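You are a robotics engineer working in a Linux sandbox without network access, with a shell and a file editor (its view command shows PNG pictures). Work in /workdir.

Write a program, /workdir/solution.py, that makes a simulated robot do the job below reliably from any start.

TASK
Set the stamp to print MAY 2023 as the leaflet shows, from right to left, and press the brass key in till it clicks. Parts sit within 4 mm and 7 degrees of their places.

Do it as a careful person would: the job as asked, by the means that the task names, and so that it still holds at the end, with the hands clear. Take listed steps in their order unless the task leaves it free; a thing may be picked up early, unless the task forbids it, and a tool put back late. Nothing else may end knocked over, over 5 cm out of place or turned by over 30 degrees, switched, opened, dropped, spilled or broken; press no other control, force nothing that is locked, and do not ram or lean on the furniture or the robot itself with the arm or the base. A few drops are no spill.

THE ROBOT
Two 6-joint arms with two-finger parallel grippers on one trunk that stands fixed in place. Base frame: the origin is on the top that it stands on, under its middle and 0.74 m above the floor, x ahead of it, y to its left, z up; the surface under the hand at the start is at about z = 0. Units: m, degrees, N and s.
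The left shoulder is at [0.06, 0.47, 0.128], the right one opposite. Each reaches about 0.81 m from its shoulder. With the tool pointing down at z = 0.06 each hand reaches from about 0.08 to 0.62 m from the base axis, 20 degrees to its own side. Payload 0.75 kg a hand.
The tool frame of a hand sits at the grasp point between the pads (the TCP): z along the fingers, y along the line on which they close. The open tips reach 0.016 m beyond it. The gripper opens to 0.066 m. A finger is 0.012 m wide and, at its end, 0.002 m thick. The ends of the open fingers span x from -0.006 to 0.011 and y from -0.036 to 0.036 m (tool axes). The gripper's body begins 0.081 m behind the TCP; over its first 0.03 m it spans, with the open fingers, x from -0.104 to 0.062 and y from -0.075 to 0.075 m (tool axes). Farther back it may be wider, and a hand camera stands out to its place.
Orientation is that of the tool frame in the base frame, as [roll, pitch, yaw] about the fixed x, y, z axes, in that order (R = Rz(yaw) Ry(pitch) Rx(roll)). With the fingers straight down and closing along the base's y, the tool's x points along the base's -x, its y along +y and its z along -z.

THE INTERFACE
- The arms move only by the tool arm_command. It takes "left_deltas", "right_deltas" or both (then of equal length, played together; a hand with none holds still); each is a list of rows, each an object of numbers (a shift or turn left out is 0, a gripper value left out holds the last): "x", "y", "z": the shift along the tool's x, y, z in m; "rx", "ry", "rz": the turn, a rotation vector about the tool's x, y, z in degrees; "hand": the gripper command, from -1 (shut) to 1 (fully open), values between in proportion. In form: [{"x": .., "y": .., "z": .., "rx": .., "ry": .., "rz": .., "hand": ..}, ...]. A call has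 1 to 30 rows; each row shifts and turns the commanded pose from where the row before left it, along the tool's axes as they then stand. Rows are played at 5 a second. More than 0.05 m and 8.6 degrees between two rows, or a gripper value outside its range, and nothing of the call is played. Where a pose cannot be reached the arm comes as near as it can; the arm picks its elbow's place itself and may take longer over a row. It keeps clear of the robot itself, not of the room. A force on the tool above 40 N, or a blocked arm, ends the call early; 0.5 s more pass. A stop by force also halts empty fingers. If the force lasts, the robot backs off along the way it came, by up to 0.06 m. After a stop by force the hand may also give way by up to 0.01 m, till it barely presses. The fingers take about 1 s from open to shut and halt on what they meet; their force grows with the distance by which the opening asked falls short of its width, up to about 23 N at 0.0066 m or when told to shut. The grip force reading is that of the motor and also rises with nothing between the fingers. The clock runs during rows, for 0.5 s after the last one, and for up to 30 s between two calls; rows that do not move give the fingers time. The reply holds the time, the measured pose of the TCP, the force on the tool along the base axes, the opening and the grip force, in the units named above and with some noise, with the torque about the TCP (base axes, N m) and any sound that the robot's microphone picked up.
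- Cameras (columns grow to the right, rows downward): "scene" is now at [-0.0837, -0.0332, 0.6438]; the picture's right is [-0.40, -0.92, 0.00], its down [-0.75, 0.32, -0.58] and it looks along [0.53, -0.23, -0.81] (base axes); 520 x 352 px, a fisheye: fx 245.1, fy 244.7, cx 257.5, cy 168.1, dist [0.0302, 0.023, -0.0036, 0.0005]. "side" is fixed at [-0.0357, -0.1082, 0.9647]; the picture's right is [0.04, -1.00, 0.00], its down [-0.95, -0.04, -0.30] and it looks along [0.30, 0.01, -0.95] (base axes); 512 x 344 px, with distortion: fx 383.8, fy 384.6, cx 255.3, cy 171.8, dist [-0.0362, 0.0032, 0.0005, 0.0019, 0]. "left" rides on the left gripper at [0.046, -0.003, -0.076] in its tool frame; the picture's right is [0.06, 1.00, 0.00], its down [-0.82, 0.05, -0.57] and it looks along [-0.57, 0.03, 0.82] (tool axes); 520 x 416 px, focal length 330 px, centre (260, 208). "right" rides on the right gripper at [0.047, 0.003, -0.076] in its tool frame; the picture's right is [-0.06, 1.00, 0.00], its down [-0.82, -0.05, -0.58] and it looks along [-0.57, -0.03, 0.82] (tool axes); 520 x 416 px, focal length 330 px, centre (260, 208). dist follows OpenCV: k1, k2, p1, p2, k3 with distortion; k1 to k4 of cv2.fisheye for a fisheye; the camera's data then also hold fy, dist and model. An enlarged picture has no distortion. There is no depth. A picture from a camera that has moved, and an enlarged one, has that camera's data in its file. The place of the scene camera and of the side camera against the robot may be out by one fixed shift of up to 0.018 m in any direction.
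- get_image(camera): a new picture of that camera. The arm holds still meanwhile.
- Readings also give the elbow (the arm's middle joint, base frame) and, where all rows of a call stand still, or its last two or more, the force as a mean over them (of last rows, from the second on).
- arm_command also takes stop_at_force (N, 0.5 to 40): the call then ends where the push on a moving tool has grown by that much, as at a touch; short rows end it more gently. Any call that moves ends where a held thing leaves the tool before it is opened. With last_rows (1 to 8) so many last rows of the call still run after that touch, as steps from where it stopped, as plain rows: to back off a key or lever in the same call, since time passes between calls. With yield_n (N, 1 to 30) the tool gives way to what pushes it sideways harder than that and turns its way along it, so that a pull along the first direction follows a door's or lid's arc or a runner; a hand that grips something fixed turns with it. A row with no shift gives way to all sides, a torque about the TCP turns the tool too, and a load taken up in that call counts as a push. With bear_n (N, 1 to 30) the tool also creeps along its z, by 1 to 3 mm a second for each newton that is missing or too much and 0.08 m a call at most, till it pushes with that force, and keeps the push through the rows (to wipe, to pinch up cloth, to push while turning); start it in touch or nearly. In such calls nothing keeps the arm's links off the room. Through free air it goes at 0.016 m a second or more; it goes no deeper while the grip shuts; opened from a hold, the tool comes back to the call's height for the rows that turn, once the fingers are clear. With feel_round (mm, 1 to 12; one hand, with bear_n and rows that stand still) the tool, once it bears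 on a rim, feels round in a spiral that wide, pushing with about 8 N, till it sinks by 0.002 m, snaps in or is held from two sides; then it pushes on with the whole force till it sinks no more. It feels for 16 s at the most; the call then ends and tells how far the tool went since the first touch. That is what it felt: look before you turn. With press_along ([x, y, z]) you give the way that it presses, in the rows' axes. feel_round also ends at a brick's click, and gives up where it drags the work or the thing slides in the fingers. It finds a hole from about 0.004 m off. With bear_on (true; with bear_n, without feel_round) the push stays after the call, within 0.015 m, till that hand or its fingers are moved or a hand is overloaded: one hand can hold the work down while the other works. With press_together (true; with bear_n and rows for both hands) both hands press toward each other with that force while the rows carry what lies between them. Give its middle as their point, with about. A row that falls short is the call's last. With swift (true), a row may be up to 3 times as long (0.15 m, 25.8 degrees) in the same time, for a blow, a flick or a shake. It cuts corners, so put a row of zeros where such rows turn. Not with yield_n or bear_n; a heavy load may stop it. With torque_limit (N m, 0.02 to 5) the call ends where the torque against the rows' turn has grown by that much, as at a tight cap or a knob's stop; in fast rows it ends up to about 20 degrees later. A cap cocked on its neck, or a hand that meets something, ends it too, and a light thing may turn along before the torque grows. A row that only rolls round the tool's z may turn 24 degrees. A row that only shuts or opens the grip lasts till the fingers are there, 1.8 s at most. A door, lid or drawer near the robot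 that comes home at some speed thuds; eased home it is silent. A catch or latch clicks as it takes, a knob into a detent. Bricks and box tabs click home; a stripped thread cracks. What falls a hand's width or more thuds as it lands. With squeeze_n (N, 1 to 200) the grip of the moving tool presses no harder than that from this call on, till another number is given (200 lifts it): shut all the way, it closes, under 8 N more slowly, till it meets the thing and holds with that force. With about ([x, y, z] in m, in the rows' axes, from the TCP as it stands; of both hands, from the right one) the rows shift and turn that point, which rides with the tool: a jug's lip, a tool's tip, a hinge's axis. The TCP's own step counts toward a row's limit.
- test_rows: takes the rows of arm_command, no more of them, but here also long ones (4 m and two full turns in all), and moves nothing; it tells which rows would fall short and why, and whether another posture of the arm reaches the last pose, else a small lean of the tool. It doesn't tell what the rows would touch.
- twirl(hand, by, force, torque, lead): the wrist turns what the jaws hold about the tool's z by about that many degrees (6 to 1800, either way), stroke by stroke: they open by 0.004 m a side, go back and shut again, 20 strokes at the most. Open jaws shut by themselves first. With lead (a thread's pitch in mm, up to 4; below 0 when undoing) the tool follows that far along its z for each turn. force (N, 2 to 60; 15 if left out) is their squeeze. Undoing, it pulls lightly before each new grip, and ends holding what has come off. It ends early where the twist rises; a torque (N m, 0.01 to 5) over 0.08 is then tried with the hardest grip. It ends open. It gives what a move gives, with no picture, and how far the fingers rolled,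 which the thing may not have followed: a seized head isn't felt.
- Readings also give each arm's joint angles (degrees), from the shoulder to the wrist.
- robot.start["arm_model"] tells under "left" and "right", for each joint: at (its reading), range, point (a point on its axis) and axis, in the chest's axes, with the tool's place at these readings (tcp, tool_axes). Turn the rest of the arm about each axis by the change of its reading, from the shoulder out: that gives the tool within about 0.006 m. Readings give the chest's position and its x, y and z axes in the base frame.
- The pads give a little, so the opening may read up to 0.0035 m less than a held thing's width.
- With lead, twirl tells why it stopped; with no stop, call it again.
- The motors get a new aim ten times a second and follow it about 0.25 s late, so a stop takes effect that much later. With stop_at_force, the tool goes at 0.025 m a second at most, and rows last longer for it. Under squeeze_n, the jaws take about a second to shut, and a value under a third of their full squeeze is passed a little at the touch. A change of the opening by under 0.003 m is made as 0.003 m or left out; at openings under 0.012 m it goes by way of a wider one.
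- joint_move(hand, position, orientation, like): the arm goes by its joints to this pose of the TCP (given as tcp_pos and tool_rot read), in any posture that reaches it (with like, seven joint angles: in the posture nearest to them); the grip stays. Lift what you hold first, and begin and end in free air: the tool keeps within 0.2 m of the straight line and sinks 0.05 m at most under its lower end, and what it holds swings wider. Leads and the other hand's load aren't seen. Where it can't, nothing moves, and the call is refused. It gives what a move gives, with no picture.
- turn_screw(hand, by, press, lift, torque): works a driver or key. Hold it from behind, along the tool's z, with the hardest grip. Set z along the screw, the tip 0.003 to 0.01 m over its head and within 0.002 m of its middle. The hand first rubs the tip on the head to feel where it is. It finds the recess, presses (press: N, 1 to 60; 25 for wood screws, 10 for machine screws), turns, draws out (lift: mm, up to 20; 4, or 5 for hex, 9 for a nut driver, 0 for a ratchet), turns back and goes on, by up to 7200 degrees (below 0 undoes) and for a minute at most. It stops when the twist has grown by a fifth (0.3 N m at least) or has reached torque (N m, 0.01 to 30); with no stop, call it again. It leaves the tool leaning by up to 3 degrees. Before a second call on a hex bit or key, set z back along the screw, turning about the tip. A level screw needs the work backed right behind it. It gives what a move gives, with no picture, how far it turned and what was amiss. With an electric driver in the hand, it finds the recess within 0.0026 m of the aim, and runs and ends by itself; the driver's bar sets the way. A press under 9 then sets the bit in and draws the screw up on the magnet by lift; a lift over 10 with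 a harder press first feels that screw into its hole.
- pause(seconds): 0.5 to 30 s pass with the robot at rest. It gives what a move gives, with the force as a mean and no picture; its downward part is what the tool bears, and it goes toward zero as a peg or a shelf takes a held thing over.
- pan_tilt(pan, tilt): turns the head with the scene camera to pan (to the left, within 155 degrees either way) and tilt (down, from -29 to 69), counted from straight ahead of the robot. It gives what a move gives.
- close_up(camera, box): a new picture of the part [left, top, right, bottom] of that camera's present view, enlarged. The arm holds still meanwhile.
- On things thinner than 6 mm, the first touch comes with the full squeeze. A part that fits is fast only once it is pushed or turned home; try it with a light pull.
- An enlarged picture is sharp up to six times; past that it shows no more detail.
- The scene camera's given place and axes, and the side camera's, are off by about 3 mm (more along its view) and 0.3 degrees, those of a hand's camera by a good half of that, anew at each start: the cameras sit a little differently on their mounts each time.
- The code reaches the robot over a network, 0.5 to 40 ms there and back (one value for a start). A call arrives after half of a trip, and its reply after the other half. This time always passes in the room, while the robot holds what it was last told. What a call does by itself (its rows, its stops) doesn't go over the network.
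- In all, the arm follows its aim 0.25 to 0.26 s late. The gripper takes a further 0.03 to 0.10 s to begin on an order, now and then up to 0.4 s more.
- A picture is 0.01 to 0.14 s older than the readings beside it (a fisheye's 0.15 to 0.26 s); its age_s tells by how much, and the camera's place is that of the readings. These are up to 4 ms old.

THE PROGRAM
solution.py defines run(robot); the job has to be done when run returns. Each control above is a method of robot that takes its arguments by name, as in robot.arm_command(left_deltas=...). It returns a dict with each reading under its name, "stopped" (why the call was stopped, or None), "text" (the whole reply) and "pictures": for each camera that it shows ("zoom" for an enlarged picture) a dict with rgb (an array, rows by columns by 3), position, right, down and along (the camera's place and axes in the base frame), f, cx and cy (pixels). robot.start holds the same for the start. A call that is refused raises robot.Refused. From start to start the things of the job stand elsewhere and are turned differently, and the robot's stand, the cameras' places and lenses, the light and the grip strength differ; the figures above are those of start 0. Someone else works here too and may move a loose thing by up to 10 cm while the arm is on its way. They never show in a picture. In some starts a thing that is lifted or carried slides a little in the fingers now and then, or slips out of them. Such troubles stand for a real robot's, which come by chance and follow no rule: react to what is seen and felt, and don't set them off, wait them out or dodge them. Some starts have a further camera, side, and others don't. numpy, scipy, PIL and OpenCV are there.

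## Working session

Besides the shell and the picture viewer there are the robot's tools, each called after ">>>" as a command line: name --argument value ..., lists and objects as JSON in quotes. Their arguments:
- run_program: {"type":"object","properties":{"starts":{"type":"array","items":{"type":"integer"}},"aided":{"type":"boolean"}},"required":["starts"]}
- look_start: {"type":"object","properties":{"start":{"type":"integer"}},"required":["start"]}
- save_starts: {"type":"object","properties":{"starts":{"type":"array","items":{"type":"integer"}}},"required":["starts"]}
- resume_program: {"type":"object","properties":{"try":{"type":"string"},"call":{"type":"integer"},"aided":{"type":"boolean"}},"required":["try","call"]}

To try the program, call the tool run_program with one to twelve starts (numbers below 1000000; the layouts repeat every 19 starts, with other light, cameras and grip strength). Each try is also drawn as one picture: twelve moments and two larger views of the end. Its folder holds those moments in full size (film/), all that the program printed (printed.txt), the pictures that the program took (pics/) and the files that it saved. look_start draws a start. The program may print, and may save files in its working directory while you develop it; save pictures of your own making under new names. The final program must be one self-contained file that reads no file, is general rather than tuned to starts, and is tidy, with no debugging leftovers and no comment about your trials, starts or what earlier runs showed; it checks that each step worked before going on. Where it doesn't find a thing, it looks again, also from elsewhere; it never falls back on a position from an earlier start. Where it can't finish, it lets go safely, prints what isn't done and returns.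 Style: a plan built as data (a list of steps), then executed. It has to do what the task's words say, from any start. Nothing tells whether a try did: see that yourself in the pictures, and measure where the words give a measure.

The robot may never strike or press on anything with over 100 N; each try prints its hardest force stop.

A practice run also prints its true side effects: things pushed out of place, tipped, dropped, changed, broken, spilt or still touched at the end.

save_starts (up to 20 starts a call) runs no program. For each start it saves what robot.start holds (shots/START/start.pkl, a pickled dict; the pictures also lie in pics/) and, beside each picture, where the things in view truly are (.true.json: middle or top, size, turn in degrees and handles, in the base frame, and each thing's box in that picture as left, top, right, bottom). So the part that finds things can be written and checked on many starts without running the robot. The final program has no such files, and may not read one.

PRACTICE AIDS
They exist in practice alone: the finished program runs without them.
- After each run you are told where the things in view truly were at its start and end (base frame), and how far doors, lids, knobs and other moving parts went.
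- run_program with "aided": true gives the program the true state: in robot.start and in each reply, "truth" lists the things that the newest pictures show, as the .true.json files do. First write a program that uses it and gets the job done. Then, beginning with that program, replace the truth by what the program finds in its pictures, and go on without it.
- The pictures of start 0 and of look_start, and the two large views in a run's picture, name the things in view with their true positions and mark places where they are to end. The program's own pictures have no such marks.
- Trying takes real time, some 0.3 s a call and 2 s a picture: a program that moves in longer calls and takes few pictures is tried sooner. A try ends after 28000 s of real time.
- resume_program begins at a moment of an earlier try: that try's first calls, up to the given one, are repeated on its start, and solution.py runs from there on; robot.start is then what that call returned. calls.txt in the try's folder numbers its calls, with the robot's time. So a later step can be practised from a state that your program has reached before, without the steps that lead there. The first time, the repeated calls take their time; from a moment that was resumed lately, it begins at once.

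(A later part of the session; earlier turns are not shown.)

```bash
cd /workdir/dev; cat p4_parts.py p5_hand.py
```

```text
# ---------------------------------------------------------------- telling the parts apart
# A part's frame is at its middle: x toward the top of its character, z out of the printing face.

DEPTH, BLOCK_HEIGHT, PLAIN_HEIGHT, RELIEF = 20 * MM, 24.8 * MM, 21 * MM, 1.2 * MM
WIDTHS = {"M": 20.9, "A": 17.6, "Y": 16.4, "2": 13.5, "0": 14, "3": 12.5, "J": 12.5, "N": 20, "U": 17.6, "4": 16.4,
          "spacer": 9, "key": 14}
PLAIN = ("spacer", "key")
ROW = ("M", "A", "Y", "spacer", "2", "0", "2", "3", "key")
SIZES = {name: np.array([DEPTH, width * MM, PLAIN_HEIGHT if name in PLAIN else BLOCK_HEIGHT])
         for name, width in WIDTHS.items()}
SQUARE_TURNS = np.round(Rotation.create_group("O").as_matrix())
AXES = np.vstack([np.eye(3), -np.eye(3)])
CORNERS = np.array(list(itertools.product((-1, 1), repeat=3)))
BOX_EDGES = np.array([(a, b) for a, b in itertools.combinations(CORNERS, 2) if np.sum(a != b) == 1])

# The raised characters as the blocks show them (mirrored), one cell to a millimetre.
TYPEFACE = {
    "MAY203": """
    ..+++++.......+####.. .......++++....... .+++++..+++++++. .....++++++... ......++++.... .....+++++..
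    ..#####.......####+.. .......####....... ..###...+#####+. ...+########.. ...+######+... ...#######..
    ...####+.....+####... .......####+...... ...##....####... ..+###+...##.. ..+###..###+.. ..+##+...#..
    ...#####.....#####... ......+#####...... ...+#....###+... ..####....+#.. ..###+..####.. ..###....#+.
    ...#####+....#####... ......###+##...... ....#+..####.... ..###+........ .+###+..+###+. ..###.......
    ...#####+...+#####... ......###+.#+..... ....##..###+.... ..####........ .####+..+####. ..###+......
    ...###++#...###+##... .....+###..##..... .....#+####..... ..+###........ .####...+####. ..+###+.....
    ...###+.#+.+###.+#... .....###+..+#+.... .....#####+..... ...###+....... .####+..+####. ...#####....
    ...###..+#.###+.+#... ....+####..+#+.... ......####...... ....###....... .####+..+####. ..+###++....
    ...###..+#####..+#... ....+#########.... ......####...... .....+##...... .####...+####. ..###.......
    ...###...####+..+#... ....####++++##+... ......###+...... ......+##..... .####+..+####. .+##+.......
    ...###...+###+..+#... ...+###+.....#+... ......###+...... .......+##+... .+###+..+###+. .###+.....+.
    ...###....###...+#... ...####......##... ......###+...... ........+##+.. ..####..+###.. .+###....+#.
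    ...###....##+...+#... ...####......+#+.. ......####...... .+##########.. ..+###..###... ..###+...##.
    ..+####+..+#...+###.. ..#####+....+###.. ....++####+..... .+##########+. ...+######.... ..+#######+.
    .+#####+...+...++++.. ..++++++....++++.. ....+++++++..... ..++++++++++.. .....+++...... ....+++++...
    """,
    "JNU4": """
    .+######.... ..#+++#+.....+++++.. .+++++...+####+++. ...+##+.........
    .+#####+.... ..+###+.....+#####.. .+####....+#####+. ...+###+........
    ...###+..... ....#+.....+####+... ...#+......+###... ...+####........
    ...###+..... ....#.....+#####+... ...#+......+###... ...+#####.......
    ...###+..... ....#.....######+... ...#+......+###... ...+#####+......
    ...###+..... ....#....####++#+... ...#+......+###... ...+###++#+.....
    ...###+..... ....#...####+.+#.... ...#+......+###... ...+###+.+#.....
    ...###+..... ....#..+###+...#.... ...#+......+###... ...+###+..+#....
    ...###+..... ....#++###+....#.... ...#+......+###... ...+###+...#+...
    ...###+..... ....######.....#.... ...#+......+###... ...+###+...+#+..
    ...###+..... ....#####......#.... ...#+......+###... ..############..
    ...###+..... ....####+......#.... ...#+......+###... ..############+.
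    ...###+..++. ....###+.......#.... ...+#.....+####... ..+###########..
    ...+###..#+. ....##+.......+#+... ....##+..+####+... ...+###+........
    ....######+. ....##.......+###+.. .....########+.... ...+###+........
    .....++#++.. ....+........++++#.. ......+++#++...... ....+#+.........
    """,
}
GLYPHS = {name: np.pad(np.float32([[".+#".index(cell) / 2 for cell in row] for row in art.split()[i::len(names)]]),
                       ((2, 2), (0, 0)))
          for names, art in TYPEFACE.items() for i, name in enumerate(names)}

# Every box that a part at rest presents, and the parts and square turns that give it.
SHAPES = {}
for _name, _R in itertools.product(SIZES, SQUARE_TURNS):
    SHAPES.setdefault(tuple(np.abs(_R) @ SIZES[_name]), []).append((_name, _R))

GLARE = np.log(200)      # metal that is brighter than this shows no colour of its own
Face = namedtuple("Face", "normal area roughness colour")


class Part:
    def __init__(self, name, T, score=0.0):
        self.name, self.T, self.score = name, T, score
        self.size = SIZES[name]
        self.odds = {name: 0.0}     # by name, how far the best reading as that part falls behind this one
        self.handled = False        # whether the fingers have shown which way round it is
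        self.reversible = name in PLAIN     # whether either end will do for its top

    @property
    def place(self):
        return self.T[:3, 3]

    @property
    def box(self):
        return Box(self.T, self.size)

    @property
    def upright(self):
        return (abs(self.T[2, 2]) if self.reversible else self.T[2, 2]) > 0.7

    def overlaps(self, other):
        return other.box.distance(carry(self.T, np.vstack([CORNERS, AXES]) * 0.35 * self.size)).min() < 0

    def reorient(self, R):
        """Takes the part, still resting where it is, to be turned by R in its own frame."""
        lowest = self.box.corners()[:, 2].min()
        self.T = self.T @ pose(axes=R)
        self.T[2, 3] += lowest - self.box.corners()[:, 2].min()

    def recall(self, earlier):
        """A plain part looks the same several ways round: it keeps the way in which the fingers left it."""
        if self.name in PLAIN and earlier.name == self.name and earlier.handled:
            turns = SQUARE_TURNS[SQUARE_TURNS[:, 1, 1] != 0]
            likeness = (self.T[:3, :3] @ turns * earlier.T[:3, :3]).sum((1, 2))
            if likeness.max() > 2.2:
                self.reorient(turns[likeness.argmax()])
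                self.handled, self.reversible = True, earlier.reversible


def facing(size, eye):
    """Which edges of a box show from an eye given in the box's frame."""
    middles = BOX_EDGES.mean(1)
    graze = 0.05 * np.linalg.norm(eye, axis=-1)[..., None, None]
    return ((middles != 0) & (middles * eye[..., None, :] > size / 2 + graze)).any(-1)


def box_model(size, screens=()):
    def model(view, T):
        shown = BOX_EDGES[facing(size, carry(inverse(T), view.eye))] * (size / 2 - 0.1 * MM)
        return edges_of([(a, b, ANY) for a, b in shown], 1.2 * MM), screens
    return model


def edge_maps(view, count):
    """For count directions, how much each pixel looks like a sharp edge that runs that way."""
    sharp = view.log - cv2.GaussianBlur(view.log, (0, 0), 3)
    dx, dy = (cv2.Sobel(sharp, -1, *order, scale=1 / 8) for order in ((1, 0), (0, 1)))
    maps = []
    for angle in np.arange(count) * np.pi / count:
        across = np.linalg.norm(dy * np.cos(angle) - dx * np.sin(angle), axis=-1)
        along = np.linalg.norm(dx * np.cos(angle) + dy * np.sin(angle), axis=-1)
        strength = np.maximum(across - 1.5 * along, 0)
        maps.append(np.where(view.blind, 0, strength / (strength + 0.015) - 0.3))
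    return np.array(maps, np.float32)


def rough_boxes(view, point, reach):
    """For each shape, its best pose within reach of a point: (score, shape, pose), the best first."""
    step, count = 0.7 * MM, 16
    patch = view.around(point, reach + 28 * MM, step)
    span = round(reach / step)
    shifts = np.stack(np.meshgrid(*[np.arange(-span, span + 1)] * 2), -1)
    windows = sliding_window_view(edge_maps(patch, count), shifts.shape[:2], (1, 2))
    middle = patch.project(point)
    found = []
    for shape, level in itertools.product(SHAPES, (0.0, SLATE_TOP)):
        size = np.array(shape)
        places = patch.on_level(middle + shifts, level + size[2] / 2)
        gap = SLATE.distance(places * [1, 1, 0] + [0, 0, SLATE_TOP - 1 * MM])
        allowed = gap < 1 * MM if level else gap > size[:2].min() / 2 - 2 * MM
        if not allowed.any():
            continue
        poses = pose(places[span, span]) @ spin(2, np.arange(-45, 45, 6) * DEG)
        ends = patch.project(carry(poses, BOX_EDGES.reshape(-1, 3) * size / 2)).reshape(-1, 12, 2, 2)
        shown = facing(size, (inverse(poses) @ np.r_[patch.eye, 1])[:, :3])
        run = ends[:, :, 1] - ends[:, :, 0]
        way = np.round(np.arctan2(run[..., 1], run[..., 0]) / np.pi * count).astype(int) % count
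        at = ends[:, :, :1] + np.linspace(0.1, 0.9, 5)[:, None] * run[:, :, None] - span
        at = np.clip(np.round(at), 0, np.array(windows.shape[2:0:-1]) - 1).astype(int)
        weight = shown * np.linalg.norm(run, axis=-1) * step / 5
        score = np.einsum("ye,yesij->yij", weight.astype(np.float32), windows[way[..., None], at[..., 1], at[..., 0]])
        yaw, i, j = np.unravel_index(np.where(allowed, score, -1).argmax(), score.shape)
        found.append((score[yaw, i, j], shape, pose(places[i, j], poses[yaw, :3, :3])))
    return sorted(found, key=lambda f: -f[0])


def edge_score(view, T, size, screens):
    """How well a box's edges lie on edges of the picture; a perfect match of 0.1 m of edge counts 1."""
    edges, points, pixels, normals = view.trace(T, *box_model(size, screens)(view, T))
    if len(points) < 10:
        return -1.0
    scale = view.f / view.depth(T[:3, 3])
    width = max(0.3 * MM * scale, 0.7)
    offset, strength = view.nearest_edges(pixels, normals, edges.kind, 2 * width)
    match = strength / (strength + 0.04) * np.exp(-0.5 * (offset / width) ** 2)
    length = np.linalg.norm(view.project(points + 1.2 * MM * edges.along @ T[:3, :3].T) - pixels, axis=1) / scale
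    return np.sum(length * (match - 0.3)) / 0.07


def fit_resting(view, T, size, screens, play):
    """The pose of a box that lies flat, from a pose T that is good to about play mm."""
    reaches = np.maximum(np.array([min(play + 0.5, 1.6), 0.9, 0.6]) * MM * view.f / view.depth(T[:3, 3]), 1.5)
    doubt = spread([play, play, 0.15], [0.2, 0.2, 2 + 2 * play])
    return align([view], T, box_model(size, screens), doubt, reaches).T


def glyph_poses(view, point, reach):
    """For each character, the pose of the standing block within reach of a point that matches it best."""
    span = np.arange(1, -1.001, -1 / round(reach / MM + 10)) * round(reach / MM + 10) * MM
    best = {}
    for level, yaw in itertools.product((0.0, SLATE_TOP), np.arange(0, 360, 6) * DEG):
        z = level + BLOCK_HEIGHT + RELIEF
        frame = pose(view.on_level(view.project(point), z)) @ spin(2, yaw)
        places = carry(frame, grid(span, span, 0))
        ink = -view.sample(view.project(places)).mean(-1)
        for name, glyph in GLYPHS.items():
            match = cv2.matchTemplate(ink, glyph[1:-1, 1:-1], cv2.TM_CCOEFF_NORMED)
            _, score, _, (j, i) = cv2.minMaxLoc(match)
            place = (places[i, j] + places[i + 17, j + glyph.shape[1] - 3]) / 2
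            if level_of(place) == level and score > best.get((name, level), (0.5,))[0]:
                best[name, level] = score, name, pose(place - (RELIEF + BLOCK_HEIGHT / 2) * Z, frame[:3, :3])
    return sorted(best.values(), key=lambda b: -b[0])


def faces_of(view, T, size, screens):
    """The faces of a box that show: normal, area as seen (1 for 20 mm square), roughness and colour."""
    eye = carry(inverse(T), view.eye)
    for axis, side in itertools.product(range(3), (-1, 1)):
        normal = side * np.eye(3)[axis]
        slant = normal @ unit(eye - normal * size / 2)
        if slant < 0.12:
            continue
        spans = [[side * s / 2] if k == axis else np.arange(1.5 * MM - s / 2, s / 2 - 1.4 * MM, MM)
                 for k, s in enumerate(size)]
        points = carry(T, np.stack(np.meshgrid(*spans, indexing="ij"), -1).squeeze())
        pixels = view.project(points)
        seen = view.shows(pixels) & ~np.any([box.hides(view.eye, points) for box in screens], 0)
        if seen.mean() > 0.2:
            colour = view.sample(pixels)
            detail = np.linalg.norm(colour - cv2.GaussianBlur(colour, (0, 0), 2.5), axis=-1)[seen]
            area = slant * seen.mean() * size.prod() / size[axis] / DEPTH ** 2
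            yield Face(normal, area, np.mean(detail / (detail + 0.1)), np.median(colour[seen], 0))


def glyph_match(view, name, T):
    """Correlation of a block's printing face with its character."""
    glyph = cv2.resize(GLYPHS[name][1:-1, 1:-1], None, fx=2, fy=2)
    xs, ys = ((n + 1 - 2 * np.arange(n + 2)) * 0.25 * MM for n in glyph.shape)
    ink = -view.sample(view.project(carry(T, grid(xs, ys, BLOCK_HEIGHT / 2 + 0.7 * RELIEF)))).mean(-1)
    return cv2.matchTemplate(ink, glyph, cv2.TM_CCOEFF_NORMED).max()


def colour_doubt(name, faces):
    """How badly the colours of the plain faces suit brass, steel or wood."""
    doubts = []
    for face in faces:
        red, green, blue = face.colour
        yellow, warm = 2 * green - red - blue, red - blue
        if name == "key":
            doubts.append((0.22 - yellow) / 0.08 * (face.colour.min() < GLARE))
        elif name == "spacer":
            doubts.append((warm - 0.22) / 0.15)
        else:
            doubts.append(max((yellow - 0.18) / 0.08, (0.3 - warm) / 0.15))
    return np.average(np.clip(doubts + [0], 0, 1), weights=[face.area for face in faces] + [0.01])


def readings(view, T, size, options, screens):
    """Scores a box at T as each of the options, which are a part's name and its square turn in the box."""
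    edges, faces = edge_score(view, T, size, screens), list(faces_of(view, T, size, screens))
    for name, R in options:
        part = Part(name, T @ pose(axes=R), edges)
        plain = [face for face in faces if name in PLAIN or face.normal @ R[:, 2] < 0.5]
        for face in faces:
            if any(face is other for other in plain):
                part.score -= 1.5 * face.area * max(face.roughness - 0.2, 0)
            else:
                inked = min(face.roughness - 0.5, 0)
                part.score += face.area * (2 * (glyph_match(view, name, part.T) - 0.6) + inked)
        part.score -= 0.6 * colour_doubt(name, plain)
        if name not in PLAIN and R[2, 2] < 0.5:
            part.score -= 0.15 * (R[2, 2] < -0.5) + 0.05 * (name not in ROW)
        part.score -= 0.2 * (name in PLAIN and abs(R[2, 0]) > 0.5)
        yield part


def scored(view, name, T, screens=()):
    """The named part at T, with a score for how well the picture bears that out."""
    return next(readings(view, T, SIZES[name], [(name, np.eye(3))], screens))


def identify(view, point, reach, screens):
    """The likeliest part within reach of a point, or None."""
    boxes = [(tuple(SIZES[name]), T, 0.4) for _, name, T in glyph_poses(view, point, reach)[:4]]
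    rough = rough_boxes(view, point, reach)
    for names, count in (("key",), 4), (("spacer",), 4), (GLYPHS, 10):
        boxes += [(shape, T, 3) for _, shape, T in rough if SHAPES[shape][0][0] in names][:count]
    parts, near = [], [SLATE] + [box for box in screens if box.distance(point) < 0.1]
    for shape, T, play in boxes:
        T = fit_resting(view, T, np.array(shape), near, play)
        core = carry(T, CORNERS * (np.array(shape) / 2 - 3 * MM))
        if all(box.distance(core).min() > 0 for box in near):
            parts += readings(view, T, np.array(shape), SHAPES[shape], near)
    parts.sort(key=lambda part: part.score)
    if not parts or parts[-1].score < 0.15:
        return None
    parts[-1].odds = {part.name: part.score - parts[-1].score for part in parts}
    return parts[-1]


def cover(mask, view, box):
    """Marks in a mask where a box shows."""
    corners = box.corners()
    corners = corners[view.depth(corners) > 0.01]
    if len(corners):
        cv2.fillConvexPoly(mask, cv2.convexHull(np.int32(np.clip(view.project(corners), -1e4, 1e4))), 1)


def stray_edges(view, screens):
    """The sharp edges of a picture that the bench does not explain, as a tensor of their direction."""
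    image = view.log - cv2.GaussianBlur(view.log, (0, 0), 3)
    slope = np.stack([cv2.Sobel(image, -1, *order, scale=1 / 8) for order in ((1, 0), (0, 1))], -1)
    tensor = np.einsum("ijca,ijcb->ijab", slope, slope)
    power = np.trace(tensor, axis1=2, axis2=3)
    grain = max(0.006 ** 2, 3 * np.median(power))
    tensor *= (np.clip(power / grain - 1, 0, 3) / 3 / (power + 1e-12))[..., None, None]
    for a, b, _ in rim(SLATE, 1, ANY) + rim(SLATE, -1, ANY):
        line = np.linspace(a, b, 20)
        pixels = view.project(line[view.depth(line) > 0.02])
        if len(pixels) > 1:
            along = unit(pixels[-1] - pixels[0])
            band = cv2.polylines(np.zeros_like(view.blind), [np.int32(pixels)], False, 1, 11) > 0
            tensor[band] *= (tensor[band] @ along @ along > 0.15)[:, None, None]
    known = view.blind.copy()
    for box in [LABEL, *screens]:
        cover(known, view, box)
    tensor[cv2.dilate(known, np.ones((9, 9))) > 0] = 0
    return tensor.reshape(*power.shape, 4)


def corner_strength(tensor, width):
    """How much edges run two ways within about this many pixels."""
    a, b, _, c = np.moveaxis(cv2.GaussianBlur(tensor, (0, 0), width, borderType=cv2.BORDER_CONSTANT), -1, 0)
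    return (a + c) / 2 - np.hypot((a - c) / 2, b)


def loose_parts(views, screens):
    """The parts that these pictures show, apart from the things that are given as screens."""
    def search(spot, screens):
        view = min(views, key=lambda v: np.abs(v.project(spot) - v.size / 2).max())
        return identify(view, spot, 16 * MM, screens) if view.shows(view.project(spot)) else None
    found = []      # the label's print would drown the edges of a part on it, so all of it is searched
    spots = grid(np.array([66, 94]) * MM, np.arange(-56, 57, 28) * MM, SLATE_TOP + 10 * MM).reshape(-1, 3)
    for part in sorted(filter(None, (search(spot, screens) for spot in spots)), key=lambda part: -part.score):
        if part.score > 0.25 and LABEL.distance(part.place * [1, 1, 0]) < 20 * MM and not any(map(part.overlaps, found)):
            found.append(part)
    tensors = [stray_edges(view, screens + [part.box for part in found]) for view in views]
    widths = [9 * MM * view.f / view.depth(view.on_level(view.size / 2, 0)) for view in views]
    strengths = [corner_strength(*pair) for pair in zip(tensors, widths)]
    for _ in range(5 * len(views)):
        k = np.argmax([strength.max() for strength in strengths])
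        _, strength, _, pixel = cv2.minMaxLoc(strengths[k])
        if strength < 0.04:
            break
        spot = views[k].on_level(pixel, level_of(views[k].on_level(pixel, 20 * MM)) + 12 * MM)
        part = search(spot, screens + [part.box for part in found])
        spent = [Box(pose(spot), [10 * MM] * 3)]
        if part:
            found.append(part)
            spent.append(Box(part.T, part.size + 5 * MM))
        for k, view in enumerate(views):
            mask = np.zeros(tensors[k].shape[:2], np.uint8)
            for box in spent:
                cover(mask, view, box)
            if mask.any():
                tensors[k][mask > 0] = 0
                strengths[k] = corner_strength(tensors[k], widths[k])
    return found


# ---------------------------------------------------------------- the gripper
# The tip frame has the tool's axes and lies between the ends of the fingers.

TIP = pose([3.3 * MM, 0, 15.8 * MM])
FULL_OPENING, PAD = 66 * MM, 0.75 * MM
HOVER = 100 * MM        # height of the tip between one place and the next


def grip_for(opening):
    return float(np.clip(2 * opening / FULL_OPENING - 1, -1, 1))


def raised(tips):
    """The poses from which the hand comes straight down to these."""
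    tips = tips.copy()
    tips[..., 2, 3] = np.maximum(tips[..., 2, 3], HOVER)
    return tips


def finger_section(back, opening, side):
    """The corners of a finger this far behind its end: inner and outer on the -x side, outer and inner on the +x side."""
    inner = opening / 2 + PAD
    outer = inner + 2.3 * MM + 0.34 * back
    low, high = -5.15 * MM - 0.15 * back, 5.15 * MM + 0.235 * back
    return np.array([[low, inner, -back], [low, outer, -back], [high, outer, -back], [high, inner, -back]]) * [1, side, 1]


def finger_points(opening, backs):
    """Points along the edges of both fingers, these many mm behind their ends."""
    sections = [finger_section(back * MM, opening, side) for back in backs for side in (1, -1)]
    return np.vstack(sections + [section[1:3].mean(0) for section in sections])


# The lowest edges of the gripper's body, of its camera and of the wrist.
BODY = np.vstack([finger_points(34 * MM, (42, 58, 75)),
                  [(x * MM, y * MM, z * MM) for x, z, half in ((-36, -97, 75), (36, -97, 75), (-72, -97, 24), (-107, -97, 24),
                                                               (-107, -135, 24), (60, -92, 14), (66, -125, 14))
                   for y in np.linspace(-half, half, half // 12 + 1)]])

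LOADED_HAND = np.vstack([BODY, finger_points(FULL_OPENING, (0, 30)), CORNERS * 12 * MM])


def finger_model(opening):
    segments = []
    for side in (1, -1):
        end, root = finger_section(0, opening, side), finger_section(25 * MM, opening, side)
        chain = [root[0], end[0], end[3], end[2], root[2]][::side]
        segments += [(a, b, BRIGHTER) for a, b in zip(chain, chain[1:])]
    return lambda view, T: (edges_of(segments, 0.7 * MM), ())


def hide_fingers(view, tip, opening):
    """Marks the fingers as blind spots of a hand's picture."""
    for side in (1, -1):
        corners = np.vstack([finger_section(back, opening, side) for back in (0, 75 * MM)])
        cv2.fillConvexPoly(view.blind, cv2.convexHull(np.int32(view.project(carry(tip, corners)))), 1)
    view.blind = cv2.dilate(view.blind, np.ones((round(0.012 * view.f) | 1,) * 2))


def fit_held(view, tip, held, screens):
    """Where the picture shows a held part in the tip frame.

    One picture tells little of its distance, so it is taken to have slid straight down, if at all,
    unless another pose matches clearly better.
    """
    screens = [box.moved(inverse(tip)) for box in screens if box.distance(tip[:3, 3]) < 30 * MM]
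    view = copy.copy(view)
    view.T = inverse(tip) @ view.T
    up = np.r_[tip[2, :3], 0, 0, 0]

    def refit(twist, doubt):
        T = align([view], nudged(held.T, twist), box_model(held.size, screens), doubt, [6, 4, 2, 2]).T
        return scored(view, held.name, T, screens)

    def merit(part):
        slide = twist_between(held.T, part.T)
        return part.score - 30 * np.linalg.norm((slide - 0.8 * (slide @ up) * up) * [1, 1, 1, 0, 0.005, 0])
    stayed = refit(np.zeros(6), spread([0.1, 0.3, 0.1], [0.5, 1, 0.5]) + np.outer(up, up) * MM ** 2)
    if stayed.score > held.score - 0.05:
        return stayed
    slides = itertools.product(np.arange(-6, 7, 3) * MM, [0], np.arange(-9, 13, 3) * MM, [0], np.arange(-24, 25, 12) * DEG, [0])
    slid = max((refit(np.array(twist), spread([0.4, 0.3, 0.4], [0.5, 5, 0.5]) + np.outer(up, up) * MM ** 2) for twist in slides), key=merit)
    return slid if merit(slid) > merit(stayed) + 0.1 else stayed
```

```bash
cd /workdir/dev; cat p6_arm.py p7_plan.py
```

```text
# ---------------------------------------------------------------- the arms

JOINT_LOW = np.array([-76.3, -60, 20, -110, 12, -173]) * DEG
JOINT_HIGH = np.array([76.3, 80, 160, 110, 123, 173]) * DEG
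JOINT_EASE = np.array([2.5, 10, 25, 30, 25, 10]) * DEG
ELBOW_ROOM = 0.118      # how far the upper arm may swing out sideways, beyond the robot's own width
COLUMN = ((0.094, 0.048, 0.029), (0.03, 0.095, 0.04))      # radius, height and berth of the arm's foot and waist
SAG = np.array([0, 1.15, 0.25, 0, 0, 0]) * DEG      # how far the joints hang below their command
PLAY = np.array([0.18, 1.9, 0.8, 0.12, 0.4, 0.12]) * DEG       # how far a command turns back before a joint follows
STIFFNESS = np.array([43, 200, 200, 10, 37, 10])      # N m a radian
# What the readings may be out by: the six joints, the shoulder's pose and the camera's pose on the hand.
FIRST_DOUBT = np.diag(np.r_[[2.5 * DEG] * 6, np.array([12, 12, 3]) * MM, [0.5 * DEG] * 3, [2 * MM] * 3, [0.25 * DEG] * 3] ** 2)
WOBBLE = spread(0.4, 0.1)
Sighting = namedtuple("Sighting", "joints camera weight")


class Setback(Exception):
    """Something went wrong that a fresh look and another attempt may mend."""


class Arm:
    """One arm in the bench frame. Each picture of its camera refines the model of its readings' errors."""

    def __init__(self, robot, side):
        self.robot, self.side = robot, side
        model = robot.start["arm_model"][side]
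        points = np.vstack([np.array(model["point"])[1::2], model["tcp"]])
        self.shoulder = pose(points[0] + robot.start["chest position"])
        self.links = np.linalg.norm(np.diff(points, axis=0), axis=1)
        self.note(robot.start)
        self.aim, self.lead = self.joints, np.zeros(6)      # the command is their sum; the lead takes up the play
        self.mounts = [inverse(self.shoulder @ self.chain(self.joints)) @ camera_pose(robot.start["pictures"][side])]
        self.fingers, self.fingers_seen = inverse(self.mounts[0]) @ TIP, 0.0
        self.base, self.fix = np.eye(4), np.eye(4)
        self.give = 1.1 * MM        # by how much the opening reads less than the width of what is held
        self.errors, self.doubt, self.sightings, self.tint = np.zeros(18), FIRST_DOUBT, [], None

    # Kinematics

    def chain(self, joints):
        """The tool's pose from the shoulder."""
        q = np.moveaxis(joints, -1, 0)
        upper, fore, hand = (pose(length * Z) for length in self.links)
        return spin(2, q[0]) @ spin(1, q[1]) @ upper @ spin(1, q[2]) @ fore @ spin(2, q[3]) @ spin(1, q[4]) @ spin(2, q[5]) @ hand

    def solve(self, T):
        """The joints, elbow up, that give the tool this pose from the shoulder."""
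        upper, fore, hand = self.links
        x, y, z = np.moveaxis(T[..., :3, 3] - hand * T[..., :3, 2], -1, 0)
        elbow = np.arccos(np.clip((x * x + y * y + z * z - upper ** 2 - fore ** 2) / (2 * upper * fore), -1, 1))
        waist = np.arctan2(y, x)
        lift = np.arctan2(np.hypot(x, y), z) - np.arctan2(fore * np.sin(elbow), upper + fore * np.cos(elbow))
        W = spin(1, -lift - elbow) @ spin(2, -waist) @ T
        return np.stack([waist, lift, elbow, np.arctan2(W[..., 1, 2], W[..., 0, 2]),
                         np.arccos(np.clip(W[..., 2, 2], -1, 1)), np.arctan2(W[..., 2, 1], -W[..., 2, 0])], -1)

    @property
    def mount(self):
        first = self.mounts[0]
        return nudged(first, np.mean([twist_between(first, mount) for mount in self.mounts], 0))

    def ends(self, errors):
        """The true poses of the shoulder on the bench and of the camera on the hand."""
        return nudged(self.base @ self.shoulder, errors[6:12]), nudged(TIP @ inverse(self.fingers), errors[12:])

    def camera_at(self, joints, errors):
        root, mount = self.ends(errors)
        return root @ self.chain(joints + errors[:6]) @ mount

    def tip_at(self, joints):
        return self.fix @ self.camera_at(joints, self.errors) @ self.fingers

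    def joints_for(self, tips):
        root, mount = self.ends(self.errors)
        return self.solve(inverse(self.fix @ root) @ tips @ inverse(mount @ self.fingers)) - self.errors[:6]

    def strain(self, tips):
        """The cost of these poses for nearing the joints' limits, the arm's own column or a wall beside it."""
        joints = self.joints_for(tips)
        room = np.minimum(joints - JOINT_LOW, JOINT_HIGH - joints) / JOINT_EASE
        cost = 0.5 * penalty(room, 0, 1).sum(-1)
        waist, lift = np.moveaxis((joints + self.errors[:6])[..., :2], -1, 0)
        swing = self.links[0] * np.sin(lift - 11 * DEG) * np.sin(waist) * np.sign(self.shoulder[1, 3])
        cost += penalty(ELBOW_ROOM - swing, 0, 30 * MM)
        folded = joints[..., 2] > 100 * DEG
        points = carry(self.chain(joints[folded] - SAG) @ TIP, np.vstack([BODY, finger_points(36 * MM, (0, 20))]))
        radius, z = np.hypot(points[..., 0], points[..., 1]), points[..., 2] + self.shoulder[2, 3]
        gaps = [np.hypot(np.maximum(radius - wide, 0), np.maximum(z - high, 0)) - berth for wide, high, berth in COLUMN]
        cost[folded] += 2 * penalty(np.min(gaps, (0, -1)), -6 * MM, 20 * MM)
        return cost

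    @property
    def tip(self):
        return self.tip_at(self.joints)

    # Calibration

    def bench_seen(self, joints, cameras):
        """Where the model puts the bench for each true camera pose, as twists, and their slopes by the errors."""
        twists = []
        for errors in self.errors + np.vstack([np.zeros(18), 1e-5 * np.eye(18)]):
            T = self.camera_at(joints, errors) @ inverse(cameras)
            twists.append(np.c_[T[:, :3, 3], turn_vector(T[:, :3, :3])])
        return twists[0], np.stack(twists[1:] - twists[0], -1) / 1e-5

    def calibrate(self):
        joints, cameras, weights = map(np.array, zip(*self.sightings))
        prior = inverse(FIRST_DOUBT)
        for round_ in range(5):
            twists, slopes = self.bench_seen(joints, cameras)
            misfit = twists[:, None] @ weights @ twists[..., None] * bool(round_)
            pull = np.swapaxes(slopes, 1, 2) @ weights / (1 + misfit / 20)
            self.doubt = inverse(prior + (pull @ slopes).sum(0))
            self.errors = self.errors - self.doubt @ (prior @ self.errors + (pull @ twists[..., None]).sum(0)[:, 0])

    def see(self, screens=(), held=None):
        """A picture from the hand, placed by the edges of the bench. A held part is given in the tip frame."""
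        picture = self.robot.get_image(camera=self.side)["pictures"][self.side]
        self.mounts.append(inverse(self.shoulder @ self.chain(self.joints)) @ camera_pose(picture))
        joints = self.solve(inverse(self.shoulder) @ camera_pose(picture) @ inverse(self.mount))
        if self.fingers_seen < 0.96 and self.opening > FULL_OPENING - MM:
            self.find_fingers(picture)
        view = View(picture, self.camera_at(joints, self.errors))
        hide_fingers(view, view.T @ self.fingers, self.opening)
        if held:
            cover(view.blind, view, Box(view.T @ self.fingers @ held.T, held.size + 6 * MM))
        slopes = self.bench_seen(joints[None], view.T[None])[1][0]
        wobble = lever(-view.eye) @ WOBBLE @ lever(-view.eye).T
        fit = locate_bench(view, slopes @ self.doubt @ slopes.T + wobble, screens)
        view.T = inverse(fit.T) @ view.T
        if fit.support > (0.4 if len(self.sightings) > 3 else 0.6):
            self.sightings.append(Sighting(joints, view.T, fit.information @ inverse(np.eye(6) + wobble @ fit.information)))
            self.calibrate()
            self.fix = view.T @ inverse(self.camera_at(joints, self.errors))
        self.joints = joints
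        if self.tint is None:
            self.tint = slate_tint(view)
        return self.finish(picture)

    def finish(self, picture):
        view = View(picture, self.tip @ inverse(self.fingers))
        hide_fingers(view, self.tip, self.opening)
        if self.tint is not None:
            view.log -= self.tint
        return view

    def zoom(self, view, point, radius):
        """An enlargement of the picture just taken, round a point."""
        half = radius * view.f / view.depth(point)
        middle = np.clip(view.project(point), half, view.size - half)
        box = [int(edge) for edge in np.r_[middle - half, middle + half]]
        return self.finish(self.robot.close_up(camera=self.side, box=box)["pictures"]["zoom"])

    def find_fingers(self, picture):
        """Measures where the open fingers end, as seen from the camera."""
        view, model, fits = View(picture, inverse(self.fingers)), finger_model(self.opening), []
        for farther in np.arange(-10, 11, 2.5) * MM:
            T = pose(farther * unit(-view.eye))
            shift = view.T[:3, :2] @ best_shift(view, T, model, 20) * view.depth(T[:3, 3]) / view.f
            fits.append(align([view], shifted(T, shift), model, spread(2.5, 0.1), [4, 3, 2, 2]))
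        fit = max(fits, key=lambda fit: fit.support)
        if fit.support > max(self.fingers_seen, 0.85):
            self.fingers, self.fingers_seen = self.fingers @ fit.T, fit.support

    # Motion

    def note(self, reply):
        turned = Rotation.from_euler("xyz", reply[self.side + "_tool_rot"], degrees=True).as_matrix()
        self.joints = self.solve(inverse(self.shoulder) @ pose(reply[self.side + "_tcp_pos"], turned))
        self.opening = reply[self.side + "_opening"]
        self.force = np.array(reply[self.side + "_contact_force"])
        self.reply = reply

    def rows(self, path):
        """The rows that take the command through these joint angles."""
        poses = self.chain(np.vstack([self.aim + self.lead, path]))
        steps = inverse(poses[:-1]) @ poses[1:]
        values = np.c_[steps[:, :3, 3], turn_vector(steps[:, :3, :3]) / DEG]
        return [dict(zip(("x", "y", "z", "rx", "ry", "rz"), row)) for row in values.tolist()]

    def command(self, rows, **options):
        self.note(self.robot.arm_command(**{self.side + "_deltas": rows}, **options))
        return self.reply["stopped"]

    def paced(self, path, stride):
        """A path of joint angles from the present command, cut into even rows that start and end gently."""
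        path = np.vstack([self.aim + self.lead, path])
        steps = np.array([list(row.values()) for row in self.rows(path[1:])])
        effort = np.maximum(np.linalg.norm(steps[:, :3], axis=1) / stride, np.linalg.norm(steps[:, 3:], axis=1) / 7.5)
        way = np.r_[0, np.cumsum(effort + 1e-9)]
        count = np.arange(int(way[-1] + 2.9) if way[-1] > 0.3 else 1)
        marks = np.cumsum(np.minimum(np.minimum(0.5 + 0.4 * count, 0.25 + 0.4 * count[::-1]), 1))
        return np.stack([np.interp(marks / marks[-1] * way[-1], way, angles) for angles in path.T], 1)

    def follow(self, path, stride):
        """Takes the aim through these joint angles; the command of each joint leads it by half of the play."""
        leads = [self.lead]
        for step in np.diff(np.vstack([self.aim, path]), axis=0):
            leads.append(np.clip(leads[-1] + 20 * step, -PLAY / 2, PLAY / 2))
        commands = self.paced(np.add(path, leads[1:]), stride)
        for piece in np.array_split(commands, -(-len(commands) // 30)):
            stopped = self.command(self.rows(piece))
            self.aim, self.lead = piece[-1] - leads[-1], leads[-1]
            if stopped:
                self.back_off()
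                raise Setback(f"the {self.side} arm was stopped: {stopped}")

    def shift(self, twist, stride=15 * MM):
        """Moves the aim straight by as much as the tip is to move, but never far beyond joints that are held up."""
        path = self.joints_for(np.array([nudged(self.tip, share * twist) for share in np.linspace(0, 1, 9)]))
        self.follow(path[1:] + np.clip(self.aim + SAG - path[0], -1.5 * DEG, 1.5 * DEG) - SAG, stride)

    def rise(self):
        self.shift(np.r_[0, 0, max(HOVER - self.tip[2, 3], 0) + 10 * MM, 0, 0, 0], 25 * MM)
        if np.abs(self.joints - self.aim - SAG).max() > 2 * DEG:      # the robot has cut a command short
            self.go_by_joints(self.joints - SAG)

    def settle(self, goal, across, above=1 * MM, below=1.5 * MM, tries=10):
        """Brings the tip to a pose by the readings, if it can to within across (in x and y), above and below of it."""
        for attempt in range(tries + 1):
            miss = twist_between(self.tip, goal)
            off = np.r_[np.abs(miss[:2]) > across, not -above < miss[2] < below, [np.linalg.norm(miss[3:]) > 1 * DEG] * 3]
            if attempt == tries or not off.any():
                break
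            self.shift(miss * np.where(off, 0.85, [0.5, 0.5, 0, 0.5, 0.5, 0.5]))
        if np.any(np.abs(miss) > np.r_[np.ones(2) * across + 2 * MM, above + 4 * MM, [3 * DEG] * 3]):
            raise Setback(f"the {self.side} hand does not get to its place")

    def lower(self, goal):
        """Comes down toward a pose in short steps, till the tip is there or held up. Gives the height that is left."""
        lag = 0.0
        while lag < 6 * MM and twist_between(self.tip, goal)[2] < -1.2 * MM:
            miss, height = twist_between(self.tip, goal), self.tip[2, 3]
            miss[2] = np.clip(miss[2], -4.5 * MM, -3 * MM)
            self.shift(miss * [0.5, 0.5, 1, 0.5, 0.5, 0.5], 5 * MM)
            lag = max(lag - miss[2] - 1.5 * (height - self.tip[2, 3]), 0)
        return self.tip[2, 3] - goal[2, 3]

    def draw_up(self, height):
        """Lifts the tip in short steps that keep it on the plumb line."""
        start = self.tip
        for up in np.linspace(0, height, 5)[1:]:
            self.shift(twist_between(self.tip, shifted(start, up * Z)), 5 * MM)

    def bear(self, force, goal):
        """Adds to the downward push of the tip by flexing each joint as that force would, and steers it back over a goal."""
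        slopes = (self.tip_at(self.joints + 1e-5 * np.eye(6))[:, 2, 3] - self.tip[2, 3]) / 1e-5
        back = self.joints_for(nudged(self.tip, twist_between(self.tip, goal) * [1, 1, 0, 1, 1, 1])) - self.joints
        self.follow([self.aim + back - slopes * force / STIFFNESS], 6 * MM)

    def route(self, start, goal, terrain):
        """Commands for the joints from those at start to a pose, arching over what stands between."""
        tips = self.tip_at(np.linspace(start, self.joints_for(goal), 41))
        arch = np.sin(np.linspace(0, np.pi, 41)) ** 0.5
        lack = np.maximum((10 + 20 * arch) * MM - terrain.headroom(tips, LOADED_HAND), 0)
        lack = sliding_window_view(np.pad(lack, 4), 9).max(1)
        tips[:, 2, 3] += np.convolve(np.pad(lack, 2, "edge"), np.ones(5) / 5, "valid")
        return self.joints_for(np.concatenate([tips, goal[None]])) - SAG

    def travel(self, goal, terrain):
        self.follow(self.route(self.aim + SAG, goal, terrain), 40 * MM)

    def can_visit(self, goal, terrain, opening):
        """Asks the robot whether it can go over a pose and down to it."""
        path = np.vstack([self.route(self.aim + SAG, raised(goal), terrain)[::3], self.joints_for(goal) - SAG])
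        rows = [dict(row, hand=grip_for(opening)) for row in self.rows(path)]
        return "every row is in reach" in self.robot.test_rows(**{self.side + "_deltas": rows})

    def open_to(self, opening):
        """Opens or shuts the fingers."""
        self.command([{"hand": grip_for(opening)}])

    def go_by_joints(self, joints):
        T = self.shoulder @ self.chain(joints)
        angles = Rotation.from_matrix(T[:3, :3]).as_euler("xyz", degrees=True)
        self.note(self.robot.joint_move(hand=self.side, position=T[:3, 3].tolist(), orientation=angles.tolist(),
                                        like=list(self.reply[self.side + "_joint angles"])))
        self.aim, self.lead = joints, np.zeros(6)

    def back_off(self):
        """Lifts the hand after a call that did not run as commanded, and commands it afresh from there."""
        up = self.tip[2, :3] * np.clip(HOVER + 15 * MM - self.tip[2, 3], 10 * MM, 0.12) / 4
        self.command([dict(zip("xyz", up.tolist()))] * 4)
        self.go_by_joints(self.joints - SAG)

    @property
    def rest(self):
        """The joints at which the arm is out of the way."""
        return self.solve(inverse(self.shoulder) @ pose([0.28, np.copysign(0.44, self.shoulder[1, 3]), 0.27]) @ spin(1, np.pi))


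# ---------------------------------------------------------------- choosing grips and places to regrip
# A grip is the pose of the hand's tip in the part's frame: one of the directions, shifted by one of the offsets.

LEANS, YAWS = np.arange(-55, 56, 5) * DEG, np.arange(0, 360, 15) * DEG
HAND_POSES = spin(2, YAWS)[:, None] @ spin(1, np.pi + LEANS)
DIRECTIONS = np.concatenate([pose(axes=next(R for R in SQUARE_TURNS if R[:, 1] @ axis > 0.5)) @ spin(1, np.arange(0, 360, 5) * DEG)
                             for axis in AXES])
OFFSETS = np.array([pose([x * MM, 0, z * MM]) for x in range(-7, 8) for z in np.arange(-7.5, 7, 1.5)])
RESTS = np.array([spin(2, YAWS) @ pose(axes=next(R for R in SQUARE_TURNS if R[2] @ axis > 0.5)) for axis in AXES])
ROW_TOP = FLOOR + BLOCK_HEIGHT + RELIEF
FINGER_OUTLINE = np.vstack([finger_section(back * MM, 0, 1)[[0, 3]] for back in range(0, 36, 2)])
TRANSFER = 2.5      # the cost of picking a part up once more
Choice = namedtuple("Choice", "cost arm grip opening")


def face_up(T):
    """Which of the axes of a part at rest points up."""
    return int(np.argmax(AXES @ T[2, :3]))


def on_holder(part):
    return CRADLE.height_over(part.place[None] * [1, 1, 0])[0] > 0


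def hand_costs(arm, tips, terrain):
    """The cost of coming down to these poses, for all but the ends of the fingers."""
    lean = np.arccos(np.clip(-tips[..., 2, 2], -1, 1))
    cost = 0.4 * (lean / (45 * DEG)) ** 2 + np.maximum(arm.strain(tips), arm.strain(raised(tips)))
    return cost + penalty(terrain.headroom(tips, BODY), 4 * MM, 16 * MM)


def hold_costs(size, grips):
    """The cost of grips for how little of the pads lies on the part, and how far from its middle."""
    backs, widths = np.meshgrid(np.arange(1, 26, 2) * MM, np.arange(-8, 11, 1.5) * MM)
    on_pad = (widths > -5.15 * MM - 0.15 * backs) & (widths < 5.15 * MM + 0.235 * backs)
    pad = np.stack([widths, 0 * backs, -backs], -1)[on_pad]
    touch = (np.abs(carry(np.float32(grips), np.float32(pad))) < size / 2).all(-1)
    middle = carry(grips, (touch @ pad / np.maximum(touch.sum(-1, keepdims=True), 1))[..., None, :])[..., 0, :]
    return 1.5 * penalty(3.0 * touch.sum(-1), 25, 170) + 0.3 * (np.linalg.norm(middle, axis=-1) / (8 * MM)) ** 2


def floor_room(size, up, grips):
    """How far the fingers' ends stay above the surface on which the part rests with this axis up."""
    return (carry(grips, FINGER_OUTLINE[:2]) @ up).min(-1) + np.abs(up) @ size / 2


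def slot_room(tips, slot):
    """How far the fingers stay above the rails, and from the part on the right."""
    points = carry(tips, FINGER_OUTLINE)
    beside = np.maximum(points[..., 1] - slot.place[1] + slot.size[1] / 2, points[..., 2] - ROW_TOP - 2 * MM)
    return points[..., 2].min(-1) - RAIL_TOP, beside.min(-1)


def usable(R):
    """Whether the fingers close level and point down steeply enough."""
    return (np.abs(R[..., 2, 1]) < 0.15) & (R[..., 2, 2] < -np.cos(LEANS[-1] + 2 * DEG))


def free_places(obstacles):
    """Places on the slate with room to set a part down, spread out."""
    places = grid(np.arange(-60, 125, 10) * MM, np.arange(-250, 255, 10) * MM, SLATE_TOP).reshape(-1, 3)
    room = np.minimum(np.min([box.distance(places + 5 * MM * Z) for box in obstacles], 0), 60 * MM)
    merit = np.where(room > 34 * MM, room - 0.1 * np.abs(places[:, 1]), -np.inf)
    chosen = []
    while len(chosen) < 18 and merit.max() > -np.inf:
        chosen.append(places[merit.argmax()])
        merit[np.linalg.norm(places - chosen[-1], axis=1) < 55 * MM] = -np.inf
    return np.array(chosen)


class Planner:
    """The cheapest way to get one part into its slot, by way of the slate where it has to be turned or handed over.

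    A part goes into the slot only from standing upright, where its character can be read.
    """

    def __init__(self, arms, slot, terrain, obstacles, taken):
        self.arms, self.slot, self.terrain, self.obstacles = arms, slot, terrain, obstacles
        size = slot.size
        flips = [np.eye(4), spin(2, np.pi), spin(0, np.pi), spin(1, np.pi)]
        self.slots = slot.T @ np.array(flips[:4 if slot.reversible else 2 if slot.name in ("0", *PLAIN) else 1])
        self.upright = (np.abs(AXES[:, 2]) if slot.reversible else AXES[:, 2]) > 0.5
        self.grips = DIRECTIONS[:, None] @ OFFSETS
        self.hold = hold_costs(size, self.grips)
        self.floor = np.array([penalty(floor_room(size, up, self.grips), 1.5 * MM, 4.5 * MM) for up in AXES])
        self.insert = np.full((len(arms),) + self.hold.shape, np.inf)
        apt = (self.hold < np.inf) & usable(self.slots[:, None] @ DIRECTIONS).any(0)[:, None]
        self.insert[:, apt] = [self.insert_costs(arm, self.grips[apt], 1).min(0) for arm in arms]
        places = free_places(obstacles + taken)
        self.rests = np.array([[shifted(rest, place + np.abs(up) @ size / 2 * Z) for up, rest in zip(AXES, RESTS)]
                               for place in places])
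        R = (RESTS[:, :, None] @ DIRECTIONS)[..., :3, :3]
        yaw = np.round(np.arctan2(-R[..., 0, 1], R[..., 1, 1]) / YAWS[1]).astype(int) % len(YAWS)
        lean = np.clip(np.round((np.arctan2(R[..., 2, 0], -R[..., 2, 2]) - LEANS[0]) / (5 * DEG)), 0, len(LEANS) - 1).astype(int)
        tips = np.array([shifted(HAND_POSES, place + 6 * MM * Z) for place in places])
        reach = np.array([np.where(usable(R), hand_costs(arm, tips, terrain)[:, yaw, lean], np.inf) for arm in arms])
        self.values = np.full(self.rests.shape[:3], np.inf)       # by place, face up and yaw
        for _ in range(4):
            stage = (reach + self.values[..., None]).min((1, 3))
            self.stage = (stage[..., None] + self.floor).min(1) + TRANSFER
            take = np.stack([self.grip_costs(face).min(-1) for face in range(6)], 1)
            self.values = (reach + take[:, None, :, None]).min((0, -1))

    def insert_costs(self, arm, grips, margin):
        """By pose of the slot and grip, the cost of setting the part; margin 1 leaves room for a grip that comes out amiss."""
        tips = self.slots[:, None] @ grips
        over, beside = slot_room(tips, self.slot)
        costs = penalty(over, (0.3 + 1.2 * margin) * MM, 4.5 * MM) + 1.5 * penalty(beside, (margin - 0.3) * MM, 3 * MM)
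        good = (costs < np.inf) & usable(tips) & (np.abs(tips[..., 0, 1]) > 0.5)
        costs[good] += 2 * hand_costs(arm, shifted(tips[good], 2 * MM * margin * Y), self.terrain)
        return np.where(good, costs, np.inf)

    def grip_costs(self, face):
        """By arm, direction and offset, the cost from gripping a part that rests with this face up to the end."""
        return self.hold + self.floor[face] + (np.minimum(self.stage, self.insert) if self.upright[face] else self.stage)

    def choices(self, part):
        """Ways to pick the part up, the best first, one for each arm and direction."""
        tips = part.T @ DIRECTIONS
        ways = np.flatnonzero(usable(tips))
        near = [box for box in self.obstacles + [SLATE] if box.distance(part.place) < 50 * MM
                and box.corners()[:, 2].max() > level_of(part.place) + MM]
        wedging = 20 * on_holder(part) * (1 + tips[:, 2, 2:3])
        found = []
        for arm, costs in zip(self.arms, self.grip_costs(face_up(part.T)) + wedging):
            for way, reach in zip(ways, hand_costs(arm, shifted(tips[ways], -2 * MM * Z), self.terrain)):
                found.append((reach + costs[way].min(), arm, way, costs[way]))
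        ready = []
        for bound, arm, way, costs in sorted(found, key=lambda f: f[0]) + [(np.inf,) * 4]:
            ready.sort(key=lambda choice: choice.cost)
            while ready and ready[0].cost < bound:
                yield ready.pop(0)
            if bound == np.inf:
                return
            grips = self.grips[way, costs < np.inf]
            tips = part.T @ grips
            costs = costs[costs < np.inf] + hand_costs(arm, tips, self.terrain)
            width = np.abs(DIRECTIONS[way, :3, 1]) @ part.size
            options = []
            for gap, extra in ((6 * MM, 0), (2.5 * MM, 0.4)):
                fingers = np.vstack([finger_points(width + 2 * g, (0, 3, 6, 10, 14, 19, 24, 30, 36)) for g in (0, gap)])
                room = np.min([box.distance(carry(tips, fingers)).min(-1) for box in near] + [np.ones(len(tips))], 0)
                total = costs + extra + 2 * penalty(room, 1 * MM, 6 * MM)
                options.append(Choice(total.min(), arm, grips[total.argmin()], width + 2 * gap))
            ready.append(min(options, key=lambda choice: choice.cost))

    def targets(self, arm, grip, may_insert):
        """Poses to which a part in this grip can go, the best first, and whether each is the slot."""
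        rests = self.rests.reshape(-1, 4, 4)
        floor = np.array([penalty(floor_room(self.slot.size, up, grip), 0, 4.5 * MM) for up in AXES])
        stage = (self.values + floor[:, None]).ravel() + TRANSFER + np.linalg.norm(rests[:, :2, 3], axis=1)
        stage += np.where(usable(rests @ grip), hand_costs(arm, rests @ grip, self.terrain), np.inf)
        insert = np.where(may_insert, self.insert_costs(arm, grip[None], 0)[:, 0], np.inf)
        poses, costs = np.concatenate([self.slots, rests]), np.r_[np.minimum(insert, np.where(insert < np.inf, TRANSFER, np.inf)), stage]
        return [(poses[i], i < len(self.slots)) for i in np.argsort(costs) if costs[i] < np.inf]


VIEW_POSES = (spin(2, YAWS)[:, None, None] @ spin(1, np.pi + np.array([-30, -15, 0, 15, 30]) * DEG)[:, None]
              @ spin(0, np.array([-30, -15, 0, 15, 30]) * DEG)).reshape(-1, 4, 4)


def viewpoints(arm, point, distance, terrain, wish):
    """Poses of the tip from which the camera sees a point between the open fingers, the best first."""
    tips = shifted(VIEW_POSES, point) @ pose([0.3 * distance, 0, -distance])
    costs = hand_costs(arm, tips, terrain) + penalty(terrain.headroom(tips, LOADED_HAND), 15 * MM, 30 * MM) + wish(tips)
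    return [tips[i] for i in np.argsort(costs) if costs[i] < np.inf]
```

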